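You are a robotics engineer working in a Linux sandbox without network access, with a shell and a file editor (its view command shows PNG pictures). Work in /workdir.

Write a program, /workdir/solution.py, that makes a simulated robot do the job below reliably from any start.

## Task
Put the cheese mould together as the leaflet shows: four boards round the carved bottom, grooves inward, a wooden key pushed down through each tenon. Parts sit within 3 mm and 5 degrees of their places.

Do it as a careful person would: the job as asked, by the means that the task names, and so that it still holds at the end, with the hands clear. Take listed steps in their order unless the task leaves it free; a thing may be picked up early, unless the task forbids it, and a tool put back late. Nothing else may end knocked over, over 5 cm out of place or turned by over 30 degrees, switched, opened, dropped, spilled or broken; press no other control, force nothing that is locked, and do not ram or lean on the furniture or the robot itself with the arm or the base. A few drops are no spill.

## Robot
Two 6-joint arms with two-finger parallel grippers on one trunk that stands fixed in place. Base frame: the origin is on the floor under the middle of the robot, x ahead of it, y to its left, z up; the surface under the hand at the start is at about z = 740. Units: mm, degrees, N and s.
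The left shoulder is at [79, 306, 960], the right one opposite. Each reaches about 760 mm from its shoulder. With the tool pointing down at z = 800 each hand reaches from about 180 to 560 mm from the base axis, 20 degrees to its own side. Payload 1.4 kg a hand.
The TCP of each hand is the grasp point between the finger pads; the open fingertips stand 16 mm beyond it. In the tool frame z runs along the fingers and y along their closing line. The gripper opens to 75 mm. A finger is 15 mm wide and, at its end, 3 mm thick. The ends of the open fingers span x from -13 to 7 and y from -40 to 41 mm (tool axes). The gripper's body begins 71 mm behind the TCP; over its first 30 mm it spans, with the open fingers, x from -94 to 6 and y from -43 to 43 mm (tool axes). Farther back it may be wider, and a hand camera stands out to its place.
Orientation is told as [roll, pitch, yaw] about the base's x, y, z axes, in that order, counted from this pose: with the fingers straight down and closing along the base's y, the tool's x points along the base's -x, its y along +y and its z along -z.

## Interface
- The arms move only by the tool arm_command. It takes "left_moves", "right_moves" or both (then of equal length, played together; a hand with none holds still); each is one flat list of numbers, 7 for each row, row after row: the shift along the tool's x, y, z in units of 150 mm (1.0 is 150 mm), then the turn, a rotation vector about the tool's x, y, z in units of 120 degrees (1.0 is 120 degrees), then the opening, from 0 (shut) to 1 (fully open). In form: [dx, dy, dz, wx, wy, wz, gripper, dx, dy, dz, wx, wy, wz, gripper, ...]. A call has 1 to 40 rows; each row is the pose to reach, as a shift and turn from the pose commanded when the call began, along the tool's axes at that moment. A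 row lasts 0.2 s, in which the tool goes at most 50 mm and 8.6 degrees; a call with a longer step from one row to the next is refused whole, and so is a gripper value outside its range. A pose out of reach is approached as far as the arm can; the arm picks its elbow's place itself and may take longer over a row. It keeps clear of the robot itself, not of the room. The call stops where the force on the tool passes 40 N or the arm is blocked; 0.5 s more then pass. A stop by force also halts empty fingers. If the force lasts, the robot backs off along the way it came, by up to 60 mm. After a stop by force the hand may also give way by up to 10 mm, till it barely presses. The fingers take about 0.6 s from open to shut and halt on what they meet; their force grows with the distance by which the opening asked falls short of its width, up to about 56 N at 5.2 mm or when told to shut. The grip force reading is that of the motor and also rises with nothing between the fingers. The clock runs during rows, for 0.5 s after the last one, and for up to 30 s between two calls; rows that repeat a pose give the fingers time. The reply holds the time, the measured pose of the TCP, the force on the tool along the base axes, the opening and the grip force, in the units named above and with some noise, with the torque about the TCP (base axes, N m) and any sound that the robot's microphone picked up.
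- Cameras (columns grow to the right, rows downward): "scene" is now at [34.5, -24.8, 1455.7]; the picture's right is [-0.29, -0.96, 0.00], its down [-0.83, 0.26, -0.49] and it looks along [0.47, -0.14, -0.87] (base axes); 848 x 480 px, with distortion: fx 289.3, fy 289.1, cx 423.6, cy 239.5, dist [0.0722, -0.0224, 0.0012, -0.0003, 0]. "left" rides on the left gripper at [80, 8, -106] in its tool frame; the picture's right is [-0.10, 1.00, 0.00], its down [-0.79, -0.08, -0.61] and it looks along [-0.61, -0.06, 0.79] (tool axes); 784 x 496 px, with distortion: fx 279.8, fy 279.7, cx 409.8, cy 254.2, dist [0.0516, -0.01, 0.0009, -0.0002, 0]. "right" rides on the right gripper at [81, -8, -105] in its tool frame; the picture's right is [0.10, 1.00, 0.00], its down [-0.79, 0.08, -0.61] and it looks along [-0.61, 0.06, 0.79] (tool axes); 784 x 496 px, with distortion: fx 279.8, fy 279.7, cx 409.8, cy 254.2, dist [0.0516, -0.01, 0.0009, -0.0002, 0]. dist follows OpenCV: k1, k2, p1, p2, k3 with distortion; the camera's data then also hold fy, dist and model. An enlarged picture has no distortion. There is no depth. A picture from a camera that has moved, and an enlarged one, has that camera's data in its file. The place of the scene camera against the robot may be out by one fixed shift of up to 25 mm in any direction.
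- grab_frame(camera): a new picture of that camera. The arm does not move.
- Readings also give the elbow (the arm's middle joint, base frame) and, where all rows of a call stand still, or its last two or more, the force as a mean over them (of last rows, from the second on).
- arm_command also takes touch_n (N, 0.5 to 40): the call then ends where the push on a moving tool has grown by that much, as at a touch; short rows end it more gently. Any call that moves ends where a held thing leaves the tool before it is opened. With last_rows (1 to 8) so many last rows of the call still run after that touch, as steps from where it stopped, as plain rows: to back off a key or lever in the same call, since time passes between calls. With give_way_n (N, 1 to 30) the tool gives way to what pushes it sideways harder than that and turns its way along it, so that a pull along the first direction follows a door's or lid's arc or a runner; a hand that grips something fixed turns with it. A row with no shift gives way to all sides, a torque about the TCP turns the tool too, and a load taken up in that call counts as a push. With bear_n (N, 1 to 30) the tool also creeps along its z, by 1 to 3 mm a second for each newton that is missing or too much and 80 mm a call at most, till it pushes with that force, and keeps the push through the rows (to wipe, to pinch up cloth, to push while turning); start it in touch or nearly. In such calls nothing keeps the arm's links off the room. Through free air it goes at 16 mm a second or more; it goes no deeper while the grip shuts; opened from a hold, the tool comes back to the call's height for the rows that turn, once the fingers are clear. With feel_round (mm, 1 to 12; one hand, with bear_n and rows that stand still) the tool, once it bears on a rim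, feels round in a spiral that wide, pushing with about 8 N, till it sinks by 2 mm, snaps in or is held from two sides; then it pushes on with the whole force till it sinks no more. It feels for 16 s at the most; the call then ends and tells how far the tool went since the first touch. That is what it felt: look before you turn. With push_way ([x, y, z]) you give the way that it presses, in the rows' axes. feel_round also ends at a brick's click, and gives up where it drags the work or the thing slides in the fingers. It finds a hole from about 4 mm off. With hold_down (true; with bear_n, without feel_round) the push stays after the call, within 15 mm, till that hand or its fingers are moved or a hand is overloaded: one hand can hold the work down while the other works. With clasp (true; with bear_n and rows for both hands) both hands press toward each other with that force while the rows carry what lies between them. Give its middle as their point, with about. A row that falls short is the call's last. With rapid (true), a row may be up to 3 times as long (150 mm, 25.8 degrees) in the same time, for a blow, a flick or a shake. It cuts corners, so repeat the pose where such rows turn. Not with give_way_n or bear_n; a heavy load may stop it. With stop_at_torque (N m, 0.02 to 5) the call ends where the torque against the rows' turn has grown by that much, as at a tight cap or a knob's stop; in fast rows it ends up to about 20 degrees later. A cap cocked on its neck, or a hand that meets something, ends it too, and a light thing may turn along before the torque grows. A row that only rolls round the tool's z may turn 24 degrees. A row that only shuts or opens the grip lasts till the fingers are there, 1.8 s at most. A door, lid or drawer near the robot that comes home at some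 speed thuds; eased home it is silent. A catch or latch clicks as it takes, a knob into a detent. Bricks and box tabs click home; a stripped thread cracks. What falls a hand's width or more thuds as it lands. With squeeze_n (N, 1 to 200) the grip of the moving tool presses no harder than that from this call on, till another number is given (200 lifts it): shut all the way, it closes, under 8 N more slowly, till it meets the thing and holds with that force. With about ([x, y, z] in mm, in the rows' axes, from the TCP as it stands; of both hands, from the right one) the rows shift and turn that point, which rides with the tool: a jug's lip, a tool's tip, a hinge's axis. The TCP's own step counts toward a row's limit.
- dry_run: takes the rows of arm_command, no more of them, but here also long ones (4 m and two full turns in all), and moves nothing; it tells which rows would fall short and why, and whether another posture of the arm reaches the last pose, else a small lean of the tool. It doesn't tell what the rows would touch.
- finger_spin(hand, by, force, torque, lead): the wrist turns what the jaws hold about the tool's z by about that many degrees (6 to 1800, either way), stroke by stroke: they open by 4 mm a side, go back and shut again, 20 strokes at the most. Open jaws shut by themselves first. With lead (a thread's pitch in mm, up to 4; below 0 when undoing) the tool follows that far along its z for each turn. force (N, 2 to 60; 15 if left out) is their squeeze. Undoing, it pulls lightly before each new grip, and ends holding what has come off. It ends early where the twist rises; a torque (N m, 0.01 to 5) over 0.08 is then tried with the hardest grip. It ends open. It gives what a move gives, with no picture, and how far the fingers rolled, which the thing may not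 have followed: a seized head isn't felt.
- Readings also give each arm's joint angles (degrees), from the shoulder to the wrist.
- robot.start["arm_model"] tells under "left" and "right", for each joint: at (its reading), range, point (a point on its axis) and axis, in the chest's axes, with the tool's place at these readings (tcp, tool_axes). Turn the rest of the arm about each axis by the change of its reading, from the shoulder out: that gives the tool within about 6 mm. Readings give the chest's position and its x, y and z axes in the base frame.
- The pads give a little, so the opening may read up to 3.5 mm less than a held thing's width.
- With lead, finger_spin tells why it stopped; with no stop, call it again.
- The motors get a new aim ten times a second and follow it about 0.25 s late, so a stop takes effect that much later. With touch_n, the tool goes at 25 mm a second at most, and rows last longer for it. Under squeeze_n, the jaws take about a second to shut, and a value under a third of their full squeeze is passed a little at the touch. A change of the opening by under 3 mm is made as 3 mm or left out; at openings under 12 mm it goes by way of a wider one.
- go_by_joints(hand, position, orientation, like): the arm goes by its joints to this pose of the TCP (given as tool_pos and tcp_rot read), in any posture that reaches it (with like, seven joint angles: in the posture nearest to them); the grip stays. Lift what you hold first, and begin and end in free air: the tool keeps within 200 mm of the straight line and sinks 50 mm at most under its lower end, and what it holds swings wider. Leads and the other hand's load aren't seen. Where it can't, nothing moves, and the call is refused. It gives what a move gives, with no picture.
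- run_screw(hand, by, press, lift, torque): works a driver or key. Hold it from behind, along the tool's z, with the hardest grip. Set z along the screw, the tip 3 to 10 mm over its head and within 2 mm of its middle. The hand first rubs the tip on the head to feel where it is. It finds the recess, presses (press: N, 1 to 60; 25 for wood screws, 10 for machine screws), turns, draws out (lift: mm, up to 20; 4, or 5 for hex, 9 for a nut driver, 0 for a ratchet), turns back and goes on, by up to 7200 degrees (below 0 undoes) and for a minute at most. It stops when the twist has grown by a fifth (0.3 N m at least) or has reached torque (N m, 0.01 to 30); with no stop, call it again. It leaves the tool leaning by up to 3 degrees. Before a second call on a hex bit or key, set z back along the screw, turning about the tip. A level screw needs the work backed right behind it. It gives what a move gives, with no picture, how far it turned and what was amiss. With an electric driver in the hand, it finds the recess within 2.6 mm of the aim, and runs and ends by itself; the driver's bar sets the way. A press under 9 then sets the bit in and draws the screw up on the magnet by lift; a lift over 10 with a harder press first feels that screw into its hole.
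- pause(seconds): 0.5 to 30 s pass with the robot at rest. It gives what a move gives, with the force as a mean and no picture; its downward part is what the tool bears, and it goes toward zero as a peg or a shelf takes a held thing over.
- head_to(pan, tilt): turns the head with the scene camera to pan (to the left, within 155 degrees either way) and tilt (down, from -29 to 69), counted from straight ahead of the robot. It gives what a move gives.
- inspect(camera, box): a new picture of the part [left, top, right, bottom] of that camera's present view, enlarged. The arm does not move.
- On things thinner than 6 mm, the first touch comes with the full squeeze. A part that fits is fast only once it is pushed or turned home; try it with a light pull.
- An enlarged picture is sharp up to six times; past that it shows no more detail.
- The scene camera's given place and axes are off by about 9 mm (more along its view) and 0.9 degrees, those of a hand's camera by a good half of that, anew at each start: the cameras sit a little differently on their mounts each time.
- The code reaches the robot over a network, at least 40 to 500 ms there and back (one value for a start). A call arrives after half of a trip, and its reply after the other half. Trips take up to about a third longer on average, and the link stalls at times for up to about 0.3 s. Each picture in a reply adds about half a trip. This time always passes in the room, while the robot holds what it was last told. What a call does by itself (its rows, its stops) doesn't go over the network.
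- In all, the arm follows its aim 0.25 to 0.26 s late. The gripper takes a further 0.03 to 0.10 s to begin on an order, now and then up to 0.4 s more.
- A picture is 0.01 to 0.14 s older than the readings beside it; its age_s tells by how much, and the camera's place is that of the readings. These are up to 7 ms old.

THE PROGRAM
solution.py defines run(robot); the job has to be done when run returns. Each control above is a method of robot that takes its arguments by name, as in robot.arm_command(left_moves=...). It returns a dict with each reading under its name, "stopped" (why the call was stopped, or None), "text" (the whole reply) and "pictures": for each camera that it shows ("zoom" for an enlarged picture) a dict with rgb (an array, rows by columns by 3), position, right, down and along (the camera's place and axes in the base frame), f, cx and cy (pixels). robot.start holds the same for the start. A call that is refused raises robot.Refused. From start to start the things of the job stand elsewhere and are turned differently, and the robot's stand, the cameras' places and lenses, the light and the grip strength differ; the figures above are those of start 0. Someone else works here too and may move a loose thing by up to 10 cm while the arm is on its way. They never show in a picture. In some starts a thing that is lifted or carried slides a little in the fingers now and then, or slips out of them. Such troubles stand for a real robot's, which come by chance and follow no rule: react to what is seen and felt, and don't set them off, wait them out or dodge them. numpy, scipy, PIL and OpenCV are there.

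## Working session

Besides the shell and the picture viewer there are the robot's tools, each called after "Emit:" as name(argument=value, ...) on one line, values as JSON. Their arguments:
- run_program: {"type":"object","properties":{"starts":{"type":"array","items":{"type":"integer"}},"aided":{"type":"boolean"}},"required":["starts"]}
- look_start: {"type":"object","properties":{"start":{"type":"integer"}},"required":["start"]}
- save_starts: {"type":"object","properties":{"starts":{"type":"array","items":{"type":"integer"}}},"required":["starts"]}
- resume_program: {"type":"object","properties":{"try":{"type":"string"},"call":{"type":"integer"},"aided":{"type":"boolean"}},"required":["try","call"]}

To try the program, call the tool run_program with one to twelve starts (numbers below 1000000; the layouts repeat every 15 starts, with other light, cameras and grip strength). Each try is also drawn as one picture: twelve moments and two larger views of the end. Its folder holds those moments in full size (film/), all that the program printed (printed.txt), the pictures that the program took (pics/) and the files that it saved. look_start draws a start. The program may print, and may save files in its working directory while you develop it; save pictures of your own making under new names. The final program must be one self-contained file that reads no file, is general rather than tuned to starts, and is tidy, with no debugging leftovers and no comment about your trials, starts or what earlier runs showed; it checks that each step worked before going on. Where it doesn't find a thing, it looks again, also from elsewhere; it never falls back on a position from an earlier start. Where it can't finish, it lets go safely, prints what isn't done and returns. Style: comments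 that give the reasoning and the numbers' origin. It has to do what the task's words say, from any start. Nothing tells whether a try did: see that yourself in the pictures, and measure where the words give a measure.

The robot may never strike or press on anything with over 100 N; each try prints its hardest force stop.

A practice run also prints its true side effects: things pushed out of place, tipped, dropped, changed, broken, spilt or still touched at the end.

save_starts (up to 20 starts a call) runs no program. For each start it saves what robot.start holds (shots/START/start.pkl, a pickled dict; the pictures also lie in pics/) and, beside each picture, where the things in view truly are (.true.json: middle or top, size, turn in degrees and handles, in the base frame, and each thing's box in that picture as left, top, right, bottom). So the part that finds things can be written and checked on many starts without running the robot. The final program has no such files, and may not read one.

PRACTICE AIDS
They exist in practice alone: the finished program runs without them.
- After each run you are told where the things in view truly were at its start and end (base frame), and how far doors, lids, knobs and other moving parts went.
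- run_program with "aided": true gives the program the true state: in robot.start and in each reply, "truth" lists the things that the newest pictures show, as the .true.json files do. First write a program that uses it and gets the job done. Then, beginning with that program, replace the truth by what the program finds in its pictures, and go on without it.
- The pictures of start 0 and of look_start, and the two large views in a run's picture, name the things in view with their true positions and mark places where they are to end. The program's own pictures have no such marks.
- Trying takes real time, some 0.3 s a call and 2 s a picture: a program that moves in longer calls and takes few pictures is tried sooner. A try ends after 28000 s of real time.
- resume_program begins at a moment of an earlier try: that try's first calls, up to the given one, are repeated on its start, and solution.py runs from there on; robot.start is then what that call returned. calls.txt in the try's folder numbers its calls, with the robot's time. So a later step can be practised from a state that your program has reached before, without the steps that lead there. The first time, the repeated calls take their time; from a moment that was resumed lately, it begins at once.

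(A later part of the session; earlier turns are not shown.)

```bash
cd /workdir; cat src/10_geometry.py src/20_shapes.py src/30_world.py
```

```text
import contextlib
import itertools
from dataclasses import dataclass, replace

import cv2
import numpy as np
from scipy.ndimage import gaussian_filter1d
from scipy.spatial import ConvexHull
from scipy.spatial.transform import Rotation

# Lengths are in mm and angles in degrees; twists (shift, rotation vector) are in mm and radians.
TABLE = 740.0
HANDS = ("left", "right")
SIDE = {"left": 1, "right": -1}
OTHER = {"left": "right", "right": "left"}


class Trouble(Exception):
    """A step did not go as planned; the table has to be looked over again."""


# ---------------------------------------------------------------- rigid motions

def shift(x=0.0, y=0.0, z=0.0):
    """A translation. As with turn(), arrays give a stack of 4 x 4 matrices."""
    x, y, z = np.broadcast_arrays(x, y, z)
    pose = np.tile(np.eye(4), x.shape + (1, 1))
    pose[..., :3, 3] = np.stack([x, y, z], -1)
    return pose


def turn(axis, degrees):
    angle = np.radians(degrees)
    i, j = {"x": (1, 2), "y": (2, 0), "z": (0, 1)}[axis]
    pose = np.tile(np.eye(4), np.shape(angle) + (1, 1))
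    pose[..., i, i] = pose[..., j, j] = np.cos(angle)
    pose[..., j, i], pose[..., i, j] = np.sin(angle), -np.sin(angle)
    return pose


def on_table(x, y, yaw):
    return shift(x, y, TABLE) @ turn("z", yaw)


def inv(pose):
    back = np.array(pose)
    back[..., :3, :3] = np.swapaxes(pose[..., :3, :3], -1, -2)
    back[..., :3, 3:] = -back[..., :3, :3] @ pose[..., :3, 3:]
    return back


def carry(pose, points):
    """Points (n x 3) moved by a pose or by each of a stack of poses."""
    return np.asarray(points, float) @ np.swapaxes(pose[..., :3, :3], -1, -2) + pose[..., None, :3, 3]


def from_twist(twist):
    pose = shift(*twist[:3])
    pose[:3, :3] = Rotation.from_rotvec(twist[3:]).as_matrix()
    return pose


def to_twist(pose):
    return np.r_[pose[:3, 3], Rotation.from_matrix(pose[:3, :3]).as_rotvec()]


def adjoint(pose):
    """Maps a twist in the pose's own axes to one about the base origin."""
    matrix = np.zeros((6, 6))
    matrix[:3, :3] = matrix[3:, 3:] = pose[:3, :3]
    matrix[:3, 3:] = np.cross(pose[:3, 3], pose[:3, :3].T).T
    return matrix


def apart(a, b):
    """Distance and angle between two poses."""
    twist = to_twist(inv(a) @ b)
    return np.linalg.norm(twist[:3]), np.degrees(np.linalg.norm(twist[3:]))


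def yaw_of(pose):
    return np.degrees(np.arctan2(pose[..., 1, 0], pose[..., 0, 0]))


def wrap(angle, period=360.0):
    return (angle + period / 2) % period - period / 2


DOWN = turn("y", 180)  # the tool's axes with the fingers straight down, closing along y


# ---------------------------------------------------------------- the arms
# Link sizes and joint ranges as robot.start["arm_model"] gives them. The joints are: swing,
# shoulder, elbow, wrist pitch (these three about parallel axes), wrist lean, roll.

SHOULDER_OUT, UPPER_ARM, FOREARM, WRIST_LINK = 20.0, 264.0, (-60.0, 245.0), 74.0
WRIST_TO_TCP = (44.0, 0.0, 166.3)
ELBOW_STRAIGHT = np.degrees(np.arctan2(-FOREARM[0], FOREARM[1]))
JOINT_LOW = np.array([-148, -88, ELBOW_STRAIGHT, -88, -88, -118])
JOINT_HIGH = np.array([148, 118, 175, 88, 88, 118])
JOINT_AXES = "zyyyxz"
LINKS = [shift(SHOULDER_OUT), shift(z=UPPER_ARM), shift(FOREARM[0], 0, FOREARM[1]),
         shift(z=WRIST_LINK), shift(), shift(*WRIST_TO_TCP)]


def arm_base(hand):
    return np.array([60.0, 300.0 * SIDE[hand], 960.0])


def forward(hand, angles):
    """The frames of the six joints, then the tool's."""
    pose, frames = shift(*arm_base(hand)), []
    for axis, angle, link in zip(JOINT_AXES, angles, LINKS):
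        frames.append(pose @ turn(axis, angle))
        pose = frames[-1] @ link
    return frames + [pose]


def inverse(hand, pose):
    """Joint angles, elbow up, for a pose or a stack of them. Too far gives a straight elbow."""
    wrist = pose[..., :3, 3] - pose[..., :3, :3] @ WRIST_TO_TCP - arm_base(hand)
    swing = np.degrees(np.arctan2(wrist[..., 1], wrist[..., 0]))
    axes = turn("z", -swing) @ pose
    pitch = np.arctan2(axes[..., 0, 2], axes[..., 2, 2]) % (2 * np.pi)
    lean = -np.arcsin(np.clip(axes[..., 1, 2], -1, 1))
    roll = np.arctan2(axes[..., 1, 0], axes[..., 1, 1])
    out = np.hypot(wrist[..., 0], wrist[..., 1]) - SHOULDER_OUT - WRIST_LINK * np.sin(pitch)
    up = wrist[..., 2] - WRIST_LINK * np.cos(pitch)
    fore = np.hypot(*FOREARM)
    bend = np.arccos(np.clip((out ** 2 + up ** 2 - UPPER_ARM ** 2 - fore ** 2) / (2 * UPPER_ARM * fore), -1, 1))
    shoulder = np.arctan2(out, up) - np.arctan2(fore * np.sin(bend), UPPER_ARM + fore * np.cos(bend))
    elbow = bend + np.radians(ELBOW_STRAIGHT)
    rest = np.degrees(np.stack([shoulder, elbow, pitch - shoulder - elbow, lean, roll], -1))
    return np.concatenate([swing[..., None], rest], -1)


def leeway(hand, pose, errors):
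    """Degrees left to the nearest joint limit. The last 20 degrees of the elbow gain only
    8 mm of reach, so they count as spent."""
    angles = inverse(hand, pose) - errors
    return np.minimum(angles - JOINT_LOW - [0, 0, 20, 0, 0, 0], JOINT_HIGH - angles).min(-1)


# ---------------------------------------------------------------- shapes
# The outer sizes are the parts' own; the joints' sizes were measured in enlarged pictures, to
# about 0.2 mm. A board's frame: x along it, groove towards +y, z up from the edge it stands on.
# A key's frame: x across its broad face, z up from its tip.

BOARD_END, BOARD_FACE, BOARD_TOP = 98.0, 9.0, 64.0
SHOULDER = 58.0                      # half the length of a tenon board without its tenons
SEAT = SHOULDER + BOARD_FACE         # from the mould's middle to any board's middle
TENON_Z, MORTISE_Z = (31.1, 50.9), (30.0, 51.9)
MORTISE_X = (57.25, 76.9)
KEY_HOLE_X, KEY_HOLE_Y = (76.8, 85.4), 4.65
GROOVE_Z, GROOVE_DEPTH = (10.6, 23.0), 4.5
PLATE_EDGE, PLATE_Z = 62.0, (12.3, 22.0)
KEY_NECK, KEY_TOP, KEY_FACE = 28.0, 62.0, 3.5
HOLDER_SIZE, HOLDER_HOLE, KEY_IN_HOLDER = (55.0, 18.0, 29.5), 30.0, 2.0
BOARD_STAR, PLATE_STAR = (2.0, 10.6, 19.4, 3.3), (5.3, 25.8, 46.6, 7.9)
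STAR_Z = 31.4

# Colours: the table, the bottom and mortise boards, the tenon boards, holders, keys, the robot, anything.
GREEN, PINE, RED, OCHRE, DARK, GREY, ANY = range(7)


def box(x, y, z):
    return np.array(list(itertools.product(x, y, z)), float)


def both(half):
    return -half, half


def rectangle(u, v):
    return [(u[0], v[0]), (u[1], v[0]), (u[1], v[1]), (u[0], v[1])]


def ring(corners):
    return list(zip(corners, corners[1:] + corners[:1]))


def prism(a, b):
    return ring(a) + ring(b) + list(zip(a, b))


def petals(inner, waist, outer, half_width):
    """The eight lozenges of a carved star."""
    lozenge = [(inner, 0, 0), (waist, half_width, 0), (outer, 0, 0), (waist, -half_width, 0)]
    return carry(turn("z", np.arange(0, 360, 45)), lozenge)[..., :2]


class Shape:
    """Edges to match in pictures, and convex solids that hide things and must not be run into."""

    def __init__(self, colour, solids, edges=(), marks=()):
        self.colour, self.solids = colour, solids
        self.edges = np.array([*edges, *marks], float).reshape(-1, 2, 3)
        self.is_mark = np.arange(len(self.edges)) >= len(edges)  # carvings and the rims of holes
        self.corners = np.vstack(solids)
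        self.boxes = np.array([(np.min(solid, 0), np.max(solid, 0)) for solid in solids], float)
        hulls = [np.unique(ConvexHull(solid).equations.round(5), axis=0) for solid in solids]
        most = max(map(len, hulls))
        self.planes = np.array([hull[np.arange(most) % len(hull)] for hull in hulls])
        self.middle = (self.corners.min(0) + self.corners.max(0)) / 2
        self.radius = np.linalg.norm(self.corners - self.middle, axis=1).max()

    def holds(self, points, margin=0.0):
        return np.any(np.all((points >= self.boxes[:, :1] - margin) & (points <= self.boxes[:, 1:] + margin), 2), 0)

    def cast(self, eye, rays):
        """For rays from the eye, in the shape's axes: how far along each it is hit, and on which face."""
        depth, face = np.full(len(rays), np.inf), np.zeros(len(rays), int)
        offset = self.middle - eye
        miss = offset @ offset - (rays @ offset) ** 2 / np.einsum("ij,ij->i", rays, rays)
        near = np.flatnonzero(miss < self.radius ** 2)
        for planes in self.planes:
            slope = rays[near] @ planes[:, :3].T + 1e-12
            crossing = -(planes[:, :3] @ eye + planes[:, 3]) / slope
            entries = np.where(slope < 0, crossing, -np.inf)
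            entry, leave = entries.max(1), np.where(slope > 0, crossing, np.inf).min(1)
            hit = (entry < leave) & (entry > 0) & (entry < depth[near] - 1e-6)
            depth[near[hit]] = entry[hit]
            # Faces that lie in one plane get one number.
            face[near[hit]] = np.round(planes @ (701, 307, 101, 10))[entries[hit].argmax(1)]
        return depth, face


def grooved(half_length):
    floor = BOARD_FACE - GROOVE_DEPTH
    profile = [(-BOARD_FACE, 0), (BOARD_FACE, 0), (BOARD_FACE, GROOVE_Z[0]), (floor, GROOVE_Z[0]),
               (floor, GROOVE_Z[1]), (BOARD_FACE, GROOVE_Z[1]), (BOARD_FACE, BOARD_TOP), (-BOARD_FACE, BOARD_TOP)]
    edges = prism(*[[(x, y, z) for y, z in profile] for x in both(half_length)])
    marks = [edge for petal in petals(*BOARD_STAR) for edge in ring([(u, -BOARD_FACE, STAR_Z + v) for u, v in petal])]
    solids = [box(both(half_length), both(BOARD_FACE), (0, GROOVE_Z[0])),
              box(both(half_length), (-BOARD_FACE, floor), GROOVE_Z),
              box(both(half_length), both(BOARD_FACE), (GROOVE_Z[1], BOARD_TOP))]
    return solids, edges, marks


def tenon_board():
    solids, edges, marks = grooved(SHOULDER)
    low, high = TENON_Z
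    for end in (1, -1):
        # The tenon is as thick as the board; only the top and underside of its tip are chamfered.
        root, bevel, tip = [[(end * x, y, z) for y, z in rectangle(both(BOARD_FACE), (low + cut, high - cut))]
                            for x, cut in ((SHOULDER, 0), (BOARD_END - 3.2, 0), (BOARD_END, 2.7))]
        edges += [ring(root)[0], ring(root)[2]] + ring(tip) + list(zip(root, bevel)) + list(zip(bevel, tip))
        marks += ring([(end * x, y, high) for x, y in rectangle(KEY_HOLE_X, both(KEY_HOLE_Y))])
        solids.append(np.array(root + bevel + tip))
    return Shape(RED, solids, edges, marks)


def mortise_board():
    solids, edges, marks = grooved(BOARD_END)
    for end, y in itertools.product((1, -1), both(BOARD_FACE)):
        marks += ring([(end * x, y, z) for x, z in rectangle(MORTISE_X, MORTISE_Z)])
    return Shape(PINE, solids, edges, marks)


def carved_bottom():
    square = rectangle(both(PLATE_EDGE), both(PLATE_EDGE))
    edges = prism(*[[(x, y, z) for x, y in square] for z in PLATE_Z])
    marks = [edge for petal in petals(*PLATE_STAR) for edge in ring([(x, y, PLATE_Z[1]) for x, y in petal])]
    return Shape(PINE, [box(both(PLATE_EDGE), both(PLATE_EDGE), PLATE_Z)], edges, marks)


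def wooden_key():
    half = [(2.0, 0), (4.0, 6.0), (4.0, KEY_NECK), (8.7, KEY_NECK), (12.0, KEY_TOP)]
    outline = half + [(-x, z) for x, z in half[::-1]]
    solids = [np.array([(sign * x, y, z) for x, z in piece for sign in (1, -1) for y in both(KEY_FACE)])
              for piece in (half[:3], half[3:])]
    return Shape(DARK, solids, prism(*[[(x, y, z) for x, z in outline] for y in both(KEY_FACE)]))


def key_holder():
    x, y, z = HOLDER_SIZE
    edges = prism(*[[(u, v, w) for u, v in rectangle(both(x), both(y))] for w in (0, z)])
    return Shape(OCHRE, [box(both(x), both(y), (0, z))], edges)


def finger(sign):
    """One finger in tool axes, with its pad at y = 0; its outline was fitted to the hand cameras'
    pictures at several openings."""
    tip, heel, back = (7.2, 0, 14.2), (-4.8, -0.5, 11.6), (-38.5, 1.4, -26.5)
    nail, knee, cheek = (8.0, 2.65, 14.8), (8.0, 7.6, -13.0), (8.1, 20.8, -44.8)
    end = np.array([tip, heel, nail, knee, (-4.8, 2.65, 11.6), (7.2, 0, -13), (-26.5, 0, -13), (-26.5, 7.6, -13)])
    root = np.vstack([box((-26.5, 8), (0, 7.6), (-13,)), box((-72, 9), (0, 28), (-64,))])
    edges = np.array([(tip, heel), (heel, back), (tip, nail), (nail, knee), (knee, cheek)])
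    return Shape(GREY, [end * (1, sign, 1), root * (1, sign, 1)], edges * (1, sign, 1))


SHAPES = {"bottom": carved_bottom(), "tenon": tenon_board(), "mortise": mortise_board(),
          "key": wooden_key(), "holder": key_holder()}
FINGERS = {sign: finger(sign) for sign in (1, -1)}
# The rest of the robot is only roughed out, on the large side: the fingers as other cameras see
# them, the gripper's body, the wrist, the hand camera with its stalk, and the two long links in
# their joints' frames.
ROUGH_FINGERS = {sign: Shape(ANY, [(solid[:, None] + box(both(3), both(1), both(3))).reshape(-1, 3) for solid in shape.solids])
                 for sign, shape in FINGERS.items()}
PALM = Shape(ANY, [box((-98, 12), both(52), (-115, -60)), box((-85, -3), both(41), (-280, -115))])
CAMERA_MOUNT = Shape(ANY, [box((62, 106), both(28), (-136, -92)), box((-10, 80), both(20), (-160, -105))])
ARM_LINKS = {1: Shape(ANY, [box(both(50), both(55), (0, 320))]),
             2: Shape(ANY, [box((-115, 10), both(60), (-55, 290))])}
TRUNK = Shape(ANY, [box((-200, 165), both(435), (600, 865))])


def hand_bodies(pose, opening, fingers):
    return [(fingers[sign], pose @ shift(y=sign * opening / 2)) for sign in (1, -1)] + [(PALM, pose), (CAMERA_MOUNT, pose)]


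# ---------------------------------------------------------------- what is where
# The joints leave under a millimetre of play, while the hands are read to some degrees only. So
# the parts' poses and the errors of arms and cameras are all estimated together, in one Kalman
# filter that every picture feeds.

KINDS = ("bottom", "tenon", "tenon", "mortise", "mortise", "holder", "holder", "key", "key", "key", "key")


def spread(mm, degrees):
    """Standard deviations of a twist; either argument is one number or one for each axis."""
    return np.r_[np.broadcast_to(mm, 3), np.radians(np.broadcast_to(degrees, 3))]


def flat_spread(pose, mm, degrees):
    """The spread, in a resting part's own axes, of its sliding on the table."""
    level = abs(pose[2, :3]) < 0.6
    return spread(mm * level, degrees * ~level)


def in_fingers(part, mm):
    """The spread of a held part's sliding on the pads, on which it lies flat; a degree goes with a mm."""
    closing = abs(part.anchor[1, :3]) > 0.6
    return spread(np.where(closing, 0.03, mm), np.where(closing, mm, 0.05))


def read_pose(reply, hand):
    pose = shift(*reply[hand + "_tool_pos"])
    pose[:3, :3] = Rotation.from_euler("xyz", reply[hand + "_tcp_rot"], degrees=True).as_matrix()
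    return pose @ DOWN


def camera_pose(data):
    pose = shift(*data["position"])
    pose[:3, :3] = Rotation.from_matrix(np.column_stack([data["right"], data["down"], data["along"]])).as_matrix()
    return pose


class Part:
    def __init__(self, kind, slot):
        self.kind, self.shape, self.slot = kind, SHAPES[kind], slot
        self.anchor = None  # its pose in the base frame, or in that of the hand that holds it; None if lost
        self.hand = None
        self.star = 0.0     # evidence that a board's star, and so its groove, is on the side believed
        self.snug = False   # whether a mortise board has been pushed home
        self.doubted = np.eye(4)  # where a passing look last missed it


class World:
    # The arms' errors are those that the robot's description gives (2 to 6 degrees at the hand),
    # shared among the joints' zeros and their sag; what neither explains came to 1 mm and 0.3 degrees.
    PLAY = spread(1.0, 0.3)
    ARM_ERRORS = {"zeros": np.radians([1.5] * 6), "sag": np.radians([0.6] * 3), "play": PLAY,
                  "mount": spread((4, 4, 7), 0.5)}

    def __init__(self, start):
        errors = {"scene": spread(16, 0.9)}
        errors.update({(hand, name): size for hand in HANDS for name, size in self.ARM_ERRORS.items()})
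        errors.update({number: np.zeros(6) for number in range(len(KINDS))})
        ends = np.cumsum([len(size) for size in errors.values()])
        self.slots = {name: slice(end - len(size), end) for (name, size), end in zip(errors.items(), ends)}
        self.state = np.zeros(ends[-1])
        self.cov = np.diag(np.concatenate(list(errors.values())) ** 2)
        self.parts = [Part(kind, self.slots[number]) for number, kind in enumerate(KINDS)]
        self.read = {hand: read_pose(start, hand) for hand in HANDS}
        self.width = {hand: start[hand + "_width"] for hand in HANDS}
        self.mount = {hand: inv(self.read[hand]) @ camera_pose(start["pictures"][hand]) for hand in HANDS}
        self.head = camera_pose(start["pictures"]["scene"])
        self.table_tint = {}

    def known(self, *kinds):
        return [part for part in self.parts if part.anchor is not None and (not kinds or part.kind in kinds)]

    def held(self, hand):
        return next((part for part in self.known() if part.hand == hand), None)

    # Each of the next three gives a pose and its twist per unit of the state.

    def hand(self, hand):
        angles = inverse(hand, self.read[hand])
        levers = self.levers(hand, angles)
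        frames = forward(hand, angles + self.joint_errors(hand, levers))
        jacobian = np.zeros((6, len(self.state)))
        joints = np.column_stack([adjoint(frame)[:, 3 + "xyz".index(axis)] for frame, axis in zip(frames, JOINT_AXES)])
        jacobian[:, self.slots[hand, "zeros"]] = joints
        jacobian[:, self.slots[hand, "sag"]] = joints[:, 1:4] * levers
        # At full stretch the model's arm falls a little short of the reading; the rest is kept.
        rest = inv(forward(hand, angles)[-1]) @ self.read[hand]
        return self.offset(frames[-1] @ rest, jacobian, self.slots[hand, "play"])

    def camera(self, camera):
        if camera == "scene":
            return self.offset(self.head, np.zeros((6, len(self.state))), self.slots["scene"])
        pose, jacobian = self.hand(camera)
        return self.offset(pose @ self.mount[camera], jacobian, self.slots[camera, "mount"])

    def part(self, part):
        pose, jacobian = self.hand(part.hand) if part.hand else (np.eye(4), np.zeros((6, len(self.state))))
        return self.offset(pose @ part.anchor, jacobian, part.slot)

    def offset(self, pose, jacobian, slot):
        pose = pose @ from_twist(self.state[slot])
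        jacobian[:, slot] = adjoint(pose)
        return pose, jacobian

    def pose(self, thing):
        """The best estimate for a part or, given its name, a hand."""
        return (self.hand(thing) if thing in HANDS else self.part(thing))[0]

    @staticmethod
    def levers(hand, angles):
        """How far the hand's weight hangs out from the three pitching joints, in units of 300 mm."""
        frames = forward(hand, angles)
        outward = frames[0][:3, 0]
        return np.array([(frames[-1][:3, 3] - frame[:3, 3]) @ outward for frame in frames[1:4]]) / 300

    def joint_errors(self, hand, levers):
        sag = np.r_[0, self.state[self.slots[hand, "sag"]] * levers, 0, 0]
        return np.degrees(self.state[self.slots[hand, "zeros"]] + sag)

    def to_reading(self, hand, pose):
        """What the hand will read when it truly is at this pose."""
        pose = pose @ inv(from_twist(self.state[self.slots[hand, "play"]]))
        angles = inverse(hand, pose)
        rest = inv(forward(hand, angles)[-1]) @ pose
        return forward(hand, angles - self.joint_errors(hand, self.levers(hand, angles)))[-1] @ rest

    def note_reading(self, hand, reading):
        """The farther an arm has moved, the less of its play is still known."""
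        distance, angle = apart(self.read[hand], reading)
        self.read[hand] = reading
        if distance > 0.4 or angle > 0.25:
            slot, kept = self.slots[hand, "play"], 0.9 * np.exp(-distance / 60 - angle / 15)
            self.state[slot] *= kept
            self.cov[slot] *= kept
            self.cov[:, slot] *= kept
            self.cov[slot, slot] += np.diag(self.PLAY ** 2) * (1 - kept ** 2)

    def loosen(self, part, size):
        self.cov[part.slot, part.slot] += np.diag(size ** 2)

    def put(self, part, pose, size, hand=None):
        """Takes a part to be at a pose (in the hand's frame if one holds it), forgetting all else."""
        part.anchor, part.hand = pose, hand
        self.cov[part.slot] = self.cov[:, part.slot] = 0
        self.loosen(part, size)

    def put_by(self, part, pose, size, jacobian):
        """Takes a part to be at a pose that is known relative to something else, whose errors it shares."""
        link = np.eye(len(self.state))
        link[part.slot] = adjoint(inv(pose)) @ jacobian * (size > 0)[:, None]
        part.anchor, part.hand = pose, None
        self.cov = link @ self.cov @ link.T
        self.loosen(part, size)

    def turn_round(self, part):
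        signs = np.ones(len(self.state))
        signs[part.slot] = -1, -1, 1, -1, -1, 1
        part.anchor, part.star = part.anchor @ turn("z", 180), -part.star
        self.cov *= np.outer(signs, signs)

    def fold(self):
        """Moves the parts' corrections out of the state, so that they stay small."""
        for part in self.known():
            part.anchor = part.anchor @ from_twist(self.state[part.slot])
        self.state[self.parts[0].slot.start:] = 0

    def save(self):
        return self.state.copy(), self.cov.copy(), [(part.anchor, part.hand, part.star) for part in self.parts]

    def restore(self, saved):
        self.state, self.cov = saved[0].copy(), saved[1].copy()
        for part, fields in zip(self.parts, saved[2]):
            part.anchor, part.hand, part.star = fields

    def bodies(self, camera):
        """All that a camera may see, as shapes with their poses: the parts first, then the robot."""
        bodies = [(part.shape, self.pose(part)) for part in self.known()]
        for hand in sorted(HANDS, key=lambda name: name != camera):
            tool = self.pose(hand)
            if hand == camera:
                bodies += hand_bodies(tool, self.width[hand], FINGERS)[:-1]
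            else:
                frames = forward(hand, inverse(hand, tool))
                bodies += hand_bodies(tool, self.width[hand], ROUGH_FINGERS)
                bodies += [(shape, frames[joint]) for joint, shape in ARM_LINKS.items()]
        return bodies + [(TRUNK, np.eye(4))]
```

```bash
cd /workdir; cat src/40_seeing.py src/50_rig.py
```

```text
# ---------------------------------------------------------------- matching edges
# A tint is (log R/G, log G/B, log brightness), taken relative to the table's in the same picture,
# which cancels the light and the camera's cast. Means and spreads are from the parts' pictures.

TINT = np.array([(0, 0, -0.2), (0.35, 0.17, 0.2), (0.61, 0.2, -0.3), (0.45, 0.32, 0), (0.45, 0.04, -0.8),
                 (0.11, -0.2, -0.5), (0.3, 0, 0)])
TINT_SPREAD = np.array([(0.055, 0.085, 0.8), (0.1, 0.13, 0.6), (0.11, 0.13, 0.6), (0.09, 0.12, 0.6), (0.1, 0.13, 0.45),
                        (0.06, 0.1, 0.5), (2, 2, 3)])
BACK = 720.0        # behind this x stand the leaflet, the can and the bowl
FITS, STRAYED = 0.65, 0.42  # most parts agree by 0.9 if they are where they are believed, and by 0.3 if not
EDGE_ERROR = 0.2    # how far a whole edge of a shape may be from the real one


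def tint(rgb):
    red, green, blue = np.moveaxis(np.log(rgb + 6.0), -1, 0)  # the offset keeps grain from colouring the dark
    return np.stack([red - green, green - blue, (red + green + blue) / 3], -1)


def unlikeness(tints, colours):
    """Squared distance in spreads. Shade reddens every colour, and deep shade leaves little of any."""
    light = tints[..., 2:]
    slack = TINT_SPREAD[colours] + 0.4 * np.maximum(-light - 0.6, 0)
    return np.sum(((tints + light * (0.12, 0.12, 0) - TINT[colours]) / slack) ** 2, -1)


class Picture:
    """An enlarged picture, which is free of distortion."""

    def __init__(self, camera, data):
        self.camera, self.given = camera, camera_pose(data)
        self.rgb = np.asarray(data["rgb"], np.float32)
        self.size = np.array(self.rgb.shape[1::-1])
        self.focal, self.centre = data["f"], np.array([data["cx"], data["cy"]])

    def project(self, eye, points):
        local = (points - eye[:3, 3]) @ eye[:3, :3]
        return local[..., :2] / np.maximum(local[..., 2:], 1e-3) * self.focal + self.centre, local[..., 2]

    def rays(self, eye, pixels):
        return np.c_[(pixels - self.centre) / self.focal, np.ones(len(pixels))] @ eye[:3, :3].T

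    def inside(self, pixels, margin=0):
        return np.all((pixels >= margin) & (pixels <= self.size - 1 - margin), -1)

    def sample(self, pixels, image=None):
        return cv2.remap(self.rgb if image is None else image, pixels.astype(np.float32), None, cv2.INTER_LINEAR,
                         borderMode=cv2.BORDER_REPLICATE)


def trace(bodies, eye, rays):
    """What each ray meets first: depth, the body's number (-1 for none), face and colour."""
    depth = np.where(rays[:, 2] < -0.05, (TABLE - 0.5 - eye[2, 3]) / np.minimum(rays[:, 2], -0.05), 1e4)
    ground = eye[:3, 3] + rays * depth[:, None]
    colour = np.where((ground[:, 0] > 120) & (ground[:, 0] < BACK) & (abs(ground[:, 1]) < 700), GREEN, ANY)
    body, face = np.full(len(rays), -1), np.zeros(len(rays), int)
    for number, (shape, pose) in enumerate(bodies):
        hits, faces = shape.cast((eye[:3, 3] - pose[:3, 3]) @ pose[:3, :3], rays @ pose[:3, :3])
        nearer = hits < depth
        depth[nearer], body[nearer], face[nearer], colour[nearer] = hits[nearer], number, faces[nearer], shape.colour
    return depth, body, face, colour


def table_tint(world, picture):
    """The table's tint where the picture should show it; else as this camera last saw it."""
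    eye = world.camera(picture.camera)[0]
    grid = np.stack(np.meshgrid(*[np.linspace(5, size - 5, 24) for size in picture.size]), -1).reshape(-1, 2)
    tints = tint(picture.sample(grid[None])[0])
    bare = trace(world.bodies(picture.camera), eye, picture.rays(eye, grid))[3] == GREEN
    bare &= tints[:, 0] < np.percentile(tints[:, 0], 5) + 0.15  # nothing else is as green
    if bare.sum() > 40 or picture.camera not in world.table_tint:
        world.table_tint[picture.camera] = np.median(tints[bare if bare.any() else slice(None)], 0)
    return world.table_tint[picture.camera]


class Outline:
    """Points on the edges that the picture should show if all were as believed."""

    def __init__(self, world, picture, parts, fingers):
        bodies, known = world.bodies(picture.camera), world.known()
        eye, eye_jacobian = world.camera(picture.camera)
        self.jacobians = {known.index(part): world.part(part)[1] - eye_jacobian for part in parts}
        if fingers:
            self.jacobians.update({len(known) + n: world.hand(picture.camera)[1] - eye_jacobian for n in (0, 1)})
        ends = np.vstack([carry(bodies[n][1], bodies[n][0].edges.reshape(-1, 3)) for n in self.jacobians]).reshape(-1, 2, 3)
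        owner = np.concatenate([np.full(len(bodies[n][0].edges), n) for n in self.jacobians])
        is_mark = np.concatenate([bodies[n][0].is_mark for n in self.jacobians])

        tips, depths = picture.project(eye, ends)
        length = np.linalg.norm(tips[:, 1] - tips[:, 0], axis=1)
        count = np.where((length > 5) & (depths.min(1) > 15), np.clip(np.round(length / 10), 1, 60), 0).astype(int)
        edge = np.repeat(np.arange(len(ends)), count)
        share = (np.arange(len(edge)) - (np.cumsum(count) - count)[edge] + 0.5) / count[edge]
        points = ends[edge, 0] + share[:, None] * (ends[edge, 1] - ends[edge, 0])
        pixels, depth = picture.project(eye, points)
        keep = picture.inside(pixels, 6)
        keep[keep] = trace(bodies, eye, picture.rays(eye, pixels[keep]))[0] > depth[keep] - 0.4
        edge, points, pixels, depth = edge[keep], points[keep], pixels[keep], depth[keep]
        tangent = (tips[edge, 1] - tips[edge, 0]) / length[edge, None]
        normal = tangent[:, ::-1] * (1, -1)

        # An edge is usable where it parts two faces. One that another edge blurs into counts for
        # less, and only if it parts two colours.
        beside = pixels + np.array([-3, -0.7, 0.7, 3])[:, None, None] * normal
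        _, body, face, colour = [a.reshape(4, -1) for a in trace(bodies, eye, picture.rays(eye, beside.reshape(-1, 2)))]
        label, own = body * 100000 + face, body[1:3] == owner[edge]
        crisp = (label[0] == label[1]) & (label[2] == label[3])
        keep = crisp | (colour[0] == colour[1]) & (colour[1] != colour[2]) & (colour[2] == colour[3])
        keep &= np.where(is_mark[edge], own.all(0), own.any(0) & (label[1] != label[2]))

        edge = edge[keep]
        self.owner, self.is_mark, self.colours = owner[edge], is_mark[edge], colour[1:3, keep].T
        self.points, self.pixels, self.normal, self.tangent = points[keep], pixels[keep], normal[keep], tangent[keep]
        self.plain = (self.colours[:, 0] != self.colours[:, 1]) & (self.colours != ANY).all(1)
        self.central = picture.inside(self.pixels, 20)  # else the real edge may be just out of the picture
        self.scale = picture.focal / depth[keep]  # pixels to the mm
        self.error = np.hypot(EDGE_ERROR * self.scale, np.where(crisp[keep], 0, 1.0))
        self.sharers = np.bincount(edge, minlength=1)[edge]
        sideways = np.sum(self.normal * (self.pixels - picture.centre), 1) / picture.focal
        self.pull = np.c_[self.normal, -sideways] @ eye[:3, :3].T * self.scale[:, None]
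        per_twist = np.c_[self.pull, np.cross(self.points, self.pull)]
        self.found = np.zeros(len(edge), bool)
        self.rows = np.zeros((len(edge), len(world.state)))  # pixels along the normal per unit of the state
        for number, jacobian in self.jacobians.items():
            self.rows[self.owner == number] = per_twist[self.owner == number] @ jacobian

    def doubt(self, cov):
        return np.sqrt(np.maximum(np.sum(self.rows @ cov * self.rows, 1), 0))

    def search(self, picture, table, reach):
        """The likeliest few edges across each point: their offsets in pixels, and how well they suit."""
        steps = np.arange(-int(reach.max()) - 5, int(reach.max()) + 6)
        across = self.pixels[:, None] + steps[:, None] * self.normal[:, None]
        profile = np.mean([picture.sample(across + along * self.tangent[:, None]) for along in (-2, -1, 0, 1, 2)], 0)
        slope = np.linalg.norm(gaussian_filter1d(profile, 1.0, axis=1, order=1), axis=2)
        before, here, after = slope[:, 3:-5], slope[:, 4:-4], slope[:, 5:-3]
        peak = (here > before) & (here >= after) & picture.inside(across[:, 4:-4], 2) & (abs(steps[4:-4]) <= reach[:, None])
        point, step = np.nonzero(peak & (here > 1.5))
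        before, here, after = before[point, step], here[point, step], after[point, step]
        offset = steps[step + 4] + 0.5 * (after - before) / (2 * here - before - after)
        sides = np.stack([profile[point, step + 1] + profile[point, step + 2],
                          profile[point, step + 6] + profile[point, step + 7]], 1) / 2
        misfit = unlikeness(tint(sides) - table, self.colours[point]).sum(1) / np.where(self.is_mark[point], 4, 1)
        contrast = here / (sides.mean((1, 2)) + 30)
        suits = contrast ** 2 / (contrast ** 2 + 0.04 ** 2) / (1 + (misfit / 10) ** 3)
        offsets, merits = np.zeros((2, *peak.shape))
        offsets[point, step], merits[point, step] = offset, suits
        best = np.argsort(-merits, 1)[:, :5]
        self.offsets, self.merits = np.take_along_axis(offsets, best, 1), np.take_along_axis(merits, best, 1)

    def match(self, moved, doubt):
        """Shares each point among its edges by nearness: mean offset, its variance, and the chance of a match."""
        weights = self.merits * np.exp(-0.5 * ((self.offsets - moved[:, None]) / doubt[:, None]) ** 2)
        total = weights.sum(1) + 1e-12
        mean = np.sum(weights * self.offsets, 1) / total
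        return mean, np.sum(weights * (self.offsets - mean[:, None]) ** 2, 1) / total, total / (total + 0.15)


def absorb(world, picture, parts=None, within=40.0, fingers=False):
    """Corrects the world by one picture. The search starts as wide as the doubt is (at most
    `within` pixels) and narrows round by round. Returns the outline as finally matched."""
    parts = world.known() if parts is None else parts
    table, prior, cov = table_tint(world, picture), world.state.copy(), world.cov
    blur = within
    for _ in range(14):
        outline = Outline(world, picture, parts, fingers)
        if not len(outline.rows):
            world.state = prior
            return outline
        floor = np.hypot(0.7, 1.5 * outline.error)
        doubt = np.minimum(outline.doubt(cov), within)
        blur = min(blur, np.percentile(doubt, 95))
        outline.search(picture, table, np.minimum(3 * np.hypot(doubt, floor) + blur + 2, 100))
        start = world.state.copy()
        for _ in range(3):
            moved = outline.rows @ (world.state - start)
            width = np.hypot(doubt, floor)
            offset, variance, chance = outline.match(moved, width)
            chance *= np.where(outline.plain, 1, 1 / (1 + (doubt / 3) ** 2))  # creases and carvings look alike
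            # The points of one edge share its error, and while the search is wide, its mismatch too.
            shared = outline.error ** 2 + blur ** 2 + variance
            weighted = outline.rows.T * (chance / (0.5 ** 2 + shared * (1 + outline.sharers / 2)))
            information = weighted @ outline.rows
            cov = np.linalg.solve(np.eye(len(prior)) + world.cov @ information, world.cov)
            world.state = prior + cov @ (weighted @ offset + information @ (start - prior))
            doubt = np.minimum(np.hypot(outline.doubt(cov), np.minimum(blur, outline.doubt(world.cov))), within)
            miss = (offset - outline.rows @ (world.state - start)) ** 2
            blur = np.clip(1.5 * np.sqrt(chance @ miss / (chance.sum() + 1e-9)), 0.8 * blur, 0.93 * blur)
        moved = outline.rows @ (world.state - start)
        if blur < 1.0 and np.percentile(abs(moved), 95) < 1.0:
            break
    outline.found = np.max(outline.merits * (abs(outline.offsets - moved[:, None]) < 1.5 * floor[:, None]), 1) > 0.1
    world.cov = (cov + cov.T) / 2
    world.fold()
    return outline


def agreement(world, outline, part):
    """The share of a part's edges that were found, or None if too little was in view. It is taken
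    along the part and across it, as a board that has slid along itself still fits its long edges.
    Few edges leave it near 0.7."""
    own = (outline.owner == world.known().index(part)) & (outline.central | outline.found)
    if own.sum() < 12:
        return None
    telling = (outline.pull[own] / outline.scale[own, None] @ world.pose(part)[:3, :2]) ** 2
    return float(np.min((outline.found[own] @ telling + 2.8) / (telling.sum(0) + 4)))


def weigh_star(world, picture, part):
    """A board's outer face bears a star and its grooved face does not. Adds what the picture shows
    of this to the evidence, and turns the believed board round if that is against it."""
    eye, pose = world.camera(picture.camera)[0], world.pose(part)
    seen_from = carry(inv(pose), [eye[:3, 3]])[0] - (0, 0, STAR_Z)
    distance, side = np.linalg.norm(seen_from), np.sign(seen_from[1])
    slant = (abs(seen_from[1]) - BOARD_FACE) / distance
    if slant < 0.22 or slant * picture.focal / distance < 0.35:  # a petal must be over 2 pixels wide
        return
    # The upper five petals lie clear of the groove; each is compared with the bare wood beside it.
    angles = np.radians(np.arange(0, 181, 45)[:, None] + (0, -22.5, 22.5)).ravel()
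    radii = np.tile((BOARD_STAR[1], 17, 17), 5)
    points = carry(pose, np.c_[radii * np.cos(angles), np.full(15, side * BOARD_FACE), STAR_Z + radii * np.sin(angles)])
    pixels, depth = picture.project(eye, points)
    clear = picture.inside(pixels) & (trace(world.bodies(picture.camera), eye, picture.rays(eye, pixels))[0] > depth - 1)
    clear = clear.reshape(5, 3).all(1)
    if clear.sum() < 3:
        return
    green = np.log(picture.sample(pixels.reshape(5, 3, 2))[clear, :, 1] + 6)
    darker = np.median(green[:, 1:].mean(1) - green[:, 0])
    part.star -= side * np.clip((darker - 0.26) / 0.1, -1, 1)
    if part.star < 0:
        world.turn_round(part)


def world_from(world, picture, parts=None, within=40.0):
    """Takes in a picture, and tells for each part how well it agrees."""
    outline = absorb(world, picture, parts, within)
    shares = {part: agreement(world, outline, part) for part in world.known()}
    for board in world.known("tenon", "mortise"):
        if (shares[board] or 0) > FITS and board.star < 3:
            weigh_star(world, picture, board)
    return shares


def strays_in(world, picture, parts):
    """Takes in a picture and returns those of the parts that are not where they were believed.
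    One that agrees badly may have been nudged or have slid, so it is first sought round about."""
    before, shares = world.save(), world_from(world, picture)
    poor = [part for part in parts if shares[part] is not None and shares[part] < FITS]
    best = world.save()
    for mm in (2, 6):
        if all(shares[part] >= FITS for part in poor):
            break
        world.restore(before)
        for part in poor:
            world.loosen(part, in_fingers(part, mm) if part.hand else flat_spread(part.anchor, mm, 0.8 * mm))
        again = {part: share or 0 for part, share in world_from(world, picture).items()}
        if sum(again[part] - shares[part] for part in poor) > 0.05:
            shares, best = again, world.save()
    strays = [part for part in poor if shares[part] < STRAYED]
    world.restore(before if strays else best)
    if strays and len(strays) < len(world.known()):
        world_from(world, picture, [part for part in world.known() if part not in strays])
    return strays


# ---------------------------------------------------------------- moving and looking

FULL_OPENING = 75.0
# Degrees by which friction lets each joint trail its aim, as measured in free air. The joints
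# stick and slip, so a move also ends about half a millimetre off, by chance.
FRICTION = np.array([0.1, 0.42, 0.3, 0.18, 0.25, 0.25])


def tool(x, y, z, heading=0.0):
    """The tool's pose, fingers down. At heading 0 its camera is on the robot's side."""
    return shift(x, y, z) @ turn("z", heading) @ DOWN


def heading_of(pose):
    return np.degrees(np.arctan2(-pose[0, 1], pose[1, 1]))


def rest_pose(hand):
    """Out to the side, where the arm hides nothing on the table from the scene camera."""
    return tool(190, 540 * SIDE[hand], 965)


def paces(count, eased=False):
    """The shares of a way that are done after each row. The soft arm overshoots at a sudden stop,
    so an eased way ends in ever shorter rows."""
    steps = np.r_[np.ones(count), (0.6, 0.3, 0.1) if eased else ()]
    return np.cumsum(steps) / steps.sum()


def sweep(hand, start, goal, shares):
    """Poses on the way from start to goal. The way goes round the shoulder and keeps the roll
    joint within its range; what is level in the hand at both ends stays level."""
    def polar(pose):
        x, y = pose[:2, 3] - arm_base(hand)[:2]
        swing, heading = np.degrees(np.arctan2(y, x)), heading_of(pose)
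        tilt = to_twist(turn("z", -heading) @ pose @ DOWN)[3:]
        return np.r_[swing, np.hypot(x, y), pose[2, 3], wrap(heading - swing), tilt]

    way = polar(start) + np.outer(shares, polar(goal) - polar(start))
    poses = np.tile(np.eye(4), (len(way), 1, 1))
    poses[:, :3, :3] = Rotation.from_rotvec(way[:, 4:]).as_matrix()
    return (shift(*arm_base(hand)[:2]) @ turn("z", way[:, 0]) @ shift(way[:, 1], 0, way[:, 2])
            @ turn("z", way[:, 3]) @ poses @ DOWN)


def line(start, goal, step, turn_step=6.0, eased=False):
    twist = to_twist(inv(start) @ goal)
    count = int(max(np.linalg.norm(twist[:3]) / step, np.degrees(np.linalg.norm(twist[3:])) / turn_step)) + 1
    return [start @ from_twist(twist * share) for share in paces(count, eased)]


class Rig:
    """The robot's controls, in terms of true poses."""

    def __init__(self, robot):
        self.robot, self.world = robot, World(robot.start)
        self.lens = {camera: (data["f"], np.array([data["cx"], data["cy"]]), np.array(data["rgb"].shape[1::-1]))
                     for camera, data in robot.start["pictures"].items()}
        self.aim = dict(self.world.read)  # the poses last commanded, as readings
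        self.trail = {hand: np.zeros(6) for hand in HANDS}  # how much of the friction each joint has taken up
        self.opening = dict.fromkeys(HANDS, FULL_OPENING)
        self.reply = robot.start
        self.calibrated = set()

    def note(self, reply):
        self.reply = reply
        for hand in HANDS:
            self.world.note_reading(hand, read_pose(reply, hand))
            self.world.width[hand] = reply[hand + "_width"]

    def play(self, hand, poses, **options):
        """Sends poses as rows, 20 to a call so that no call turns by half a turn."""
        for first in range(0, len(poses), 20):
            rows = [np.r_[to_twist(inv(self.aim[hand]) @ pose) / spread(150, 120), self.opening[hand] / FULL_OPENING]
                    for pose in poses[first:first + 20]]
            try:
                self.note(self.robot.arm_command(**{hand + "_moves": np.ravel(rows).tolist()}, **options))
            except self.robot.Refused as refusal:
                raise Trouble(f"a move was refused: {refusal}") from None
            for pose in poses[first:first + 20]:
                turned = inverse(hand, pose) - inverse(hand, self.aim[hand])
                self.aim[hand], self.trail[hand] = pose, np.clip(self.trail[hand] + turned, -FRICTION, FRICTION)
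            short = next((why for key, why in self.reply.items() if key.startswith(hand + " hand out of reach")), None)
            if self.reply["stopped"] or short:
                trouble = Trouble(f"the {hand} arm stopped: {self.reply['stopped'] or short}")
                self.regain(hand)
                raise trouble

    def regain(self, hand):
        """After a stop the pose last commanded is unknown, and rows count from it. A move by the
        joints sets it anew: to where the hand is, but clear of the joints' limits."""
        for spare in (4, 8, 16):
            angles = np.clip(inverse(hand, self.world.read[hand]), JOINT_LOW + spare + [0, 0, 8, 0, 0, 0], JOINT_HIGH - spare)
            self.aim[hand] = forward(hand, angles)[-1]
            self.aim[hand][2, 3] = max(self.aim[hand][2, 3], self.world.read[hand][2, 3] + spare / 2)
            turns = Rotation.from_matrix((self.aim[hand] @ DOWN)[:3, :3]).as_euler("xyz", degrees=True)
            with contextlib.suppress(self.robot.Refused):
                return self.note(self.robot.go_by_joints(hand=hand, position=self.aim[hand][:3, 3].tolist(), orientation=turns.tolist(),
                                                         like=list(self.reply[hand + "_joint angles"])))
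        self.aim[hand] = self.world.read[hand]

    def travel(self, hand, goal, opening=None):
        """A long move through free air, at 175 mm and 35 degrees a second at most. The hand truly
        arrives up to a second after its readings do, so the last row is repeated."""
        self.opening[hand] = self.opening[hand] if opening is None else opening
        start, goal = self.aim[hand], self.world.to_reading(hand, goal)
        steps = [apart(*pair) for pair in itertools.pairwise([start, *sweep(hand, start, goal, paces(12))])]
        shares = paces(int(12 * np.max(np.array(steps) / (35, 7))) + 1, eased=True)
        self.play(hand, sweep(hand, start, goal, np.r_[shares, 1, 1, 1]))

    def lag(self, hand):
        return inv(self.world.read[hand]) @ self.aim[hand]

    def move(self, hand, goal, step=25.0):
        """A straight move. The arm's present lag is expected to stay, except in the joints that
        clearly turn back: those are given their friction the other way."""
        aim = self.world.to_reading(hand, goal) @ self.lag(hand)
        angles, trail = inverse(hand, aim), self.trail[hand]
        turned = angles - inverse(hand, self.aim[hand])
        extra = np.clip(trail + 1.5 * (turned - np.clip(turned, -0.2, 0.2)), -FRICTION, FRICTION) - trail
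        aim = forward(hand, angles + extra)[-1] @ inv(forward(hand, angles)[-1]) @ aim
        self.play(hand, line(self.aim[hand], aim, step, eased=True))

    def push(self, hand, offset, step=25.0):
        """Shifts the aim along the base's axes, wherever the hand has got to."""
        self.play(hand, line(self.aim[hand], shift(*offset) @ self.aim[hand], step))

    def grip(self, hand, opening, **options):
        self.opening[hand] = opening
        self.play(hand, [self.aim[hand]] * 2, **options)

    def take_picture(self, camera, points, margin=10.0):
        """An enlarged picture that holds these points, with a margin in mm."""
        focal, centre, size = self.lens[camera]
        local = carry(inv(self.world.camera(camera)[0]), points)
        depth = np.maximum(local[:, 2:], 30)
        pixels, pad = local[:, :2] / depth * focal + centre, margin * focal / depth
        low, high = np.clip((pixels - pad).min(0), 0, size), np.clip((pixels + pad).max(0), 0, size)
        half = size / 2 * max(np.max((high - low) / size), 1 / 6)  # sharp up to six times
        middle = np.clip((low + high) / 2, half, size - half)
        reply = self.robot.inspect(camera=camera, box=np.r_[middle - half, middle + half].round().astype(int).tolist())
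        picture = Picture(camera, reply["pictures"]["zoom"])
        # The camera's place comes with more decimals than the tool's pose does.
        if camera == "scene":
            self.world.head = picture.given
        else:
            self.world.note_reading(camera, picture.given @ inv(self.world.mount[camera]))
        return picture

    def look(self, camera, parts, points=None, margin=12.0):
        """Looks at parts (or at points among them) and returns those that are not where they were believed."""
        if points is None:
            points = np.vstack([carry(self.world.pose(part), part.shape.corners) for part in parts])
        return strays_in(self.world, self.take_picture(camera, points, margin), parts)

    def see(self, camera, parts, points=None, margin=12.0):
        for part in self.look(camera, parts, points, margin):
            raise Trouble(f"a {part.kind} is not where it was")
```

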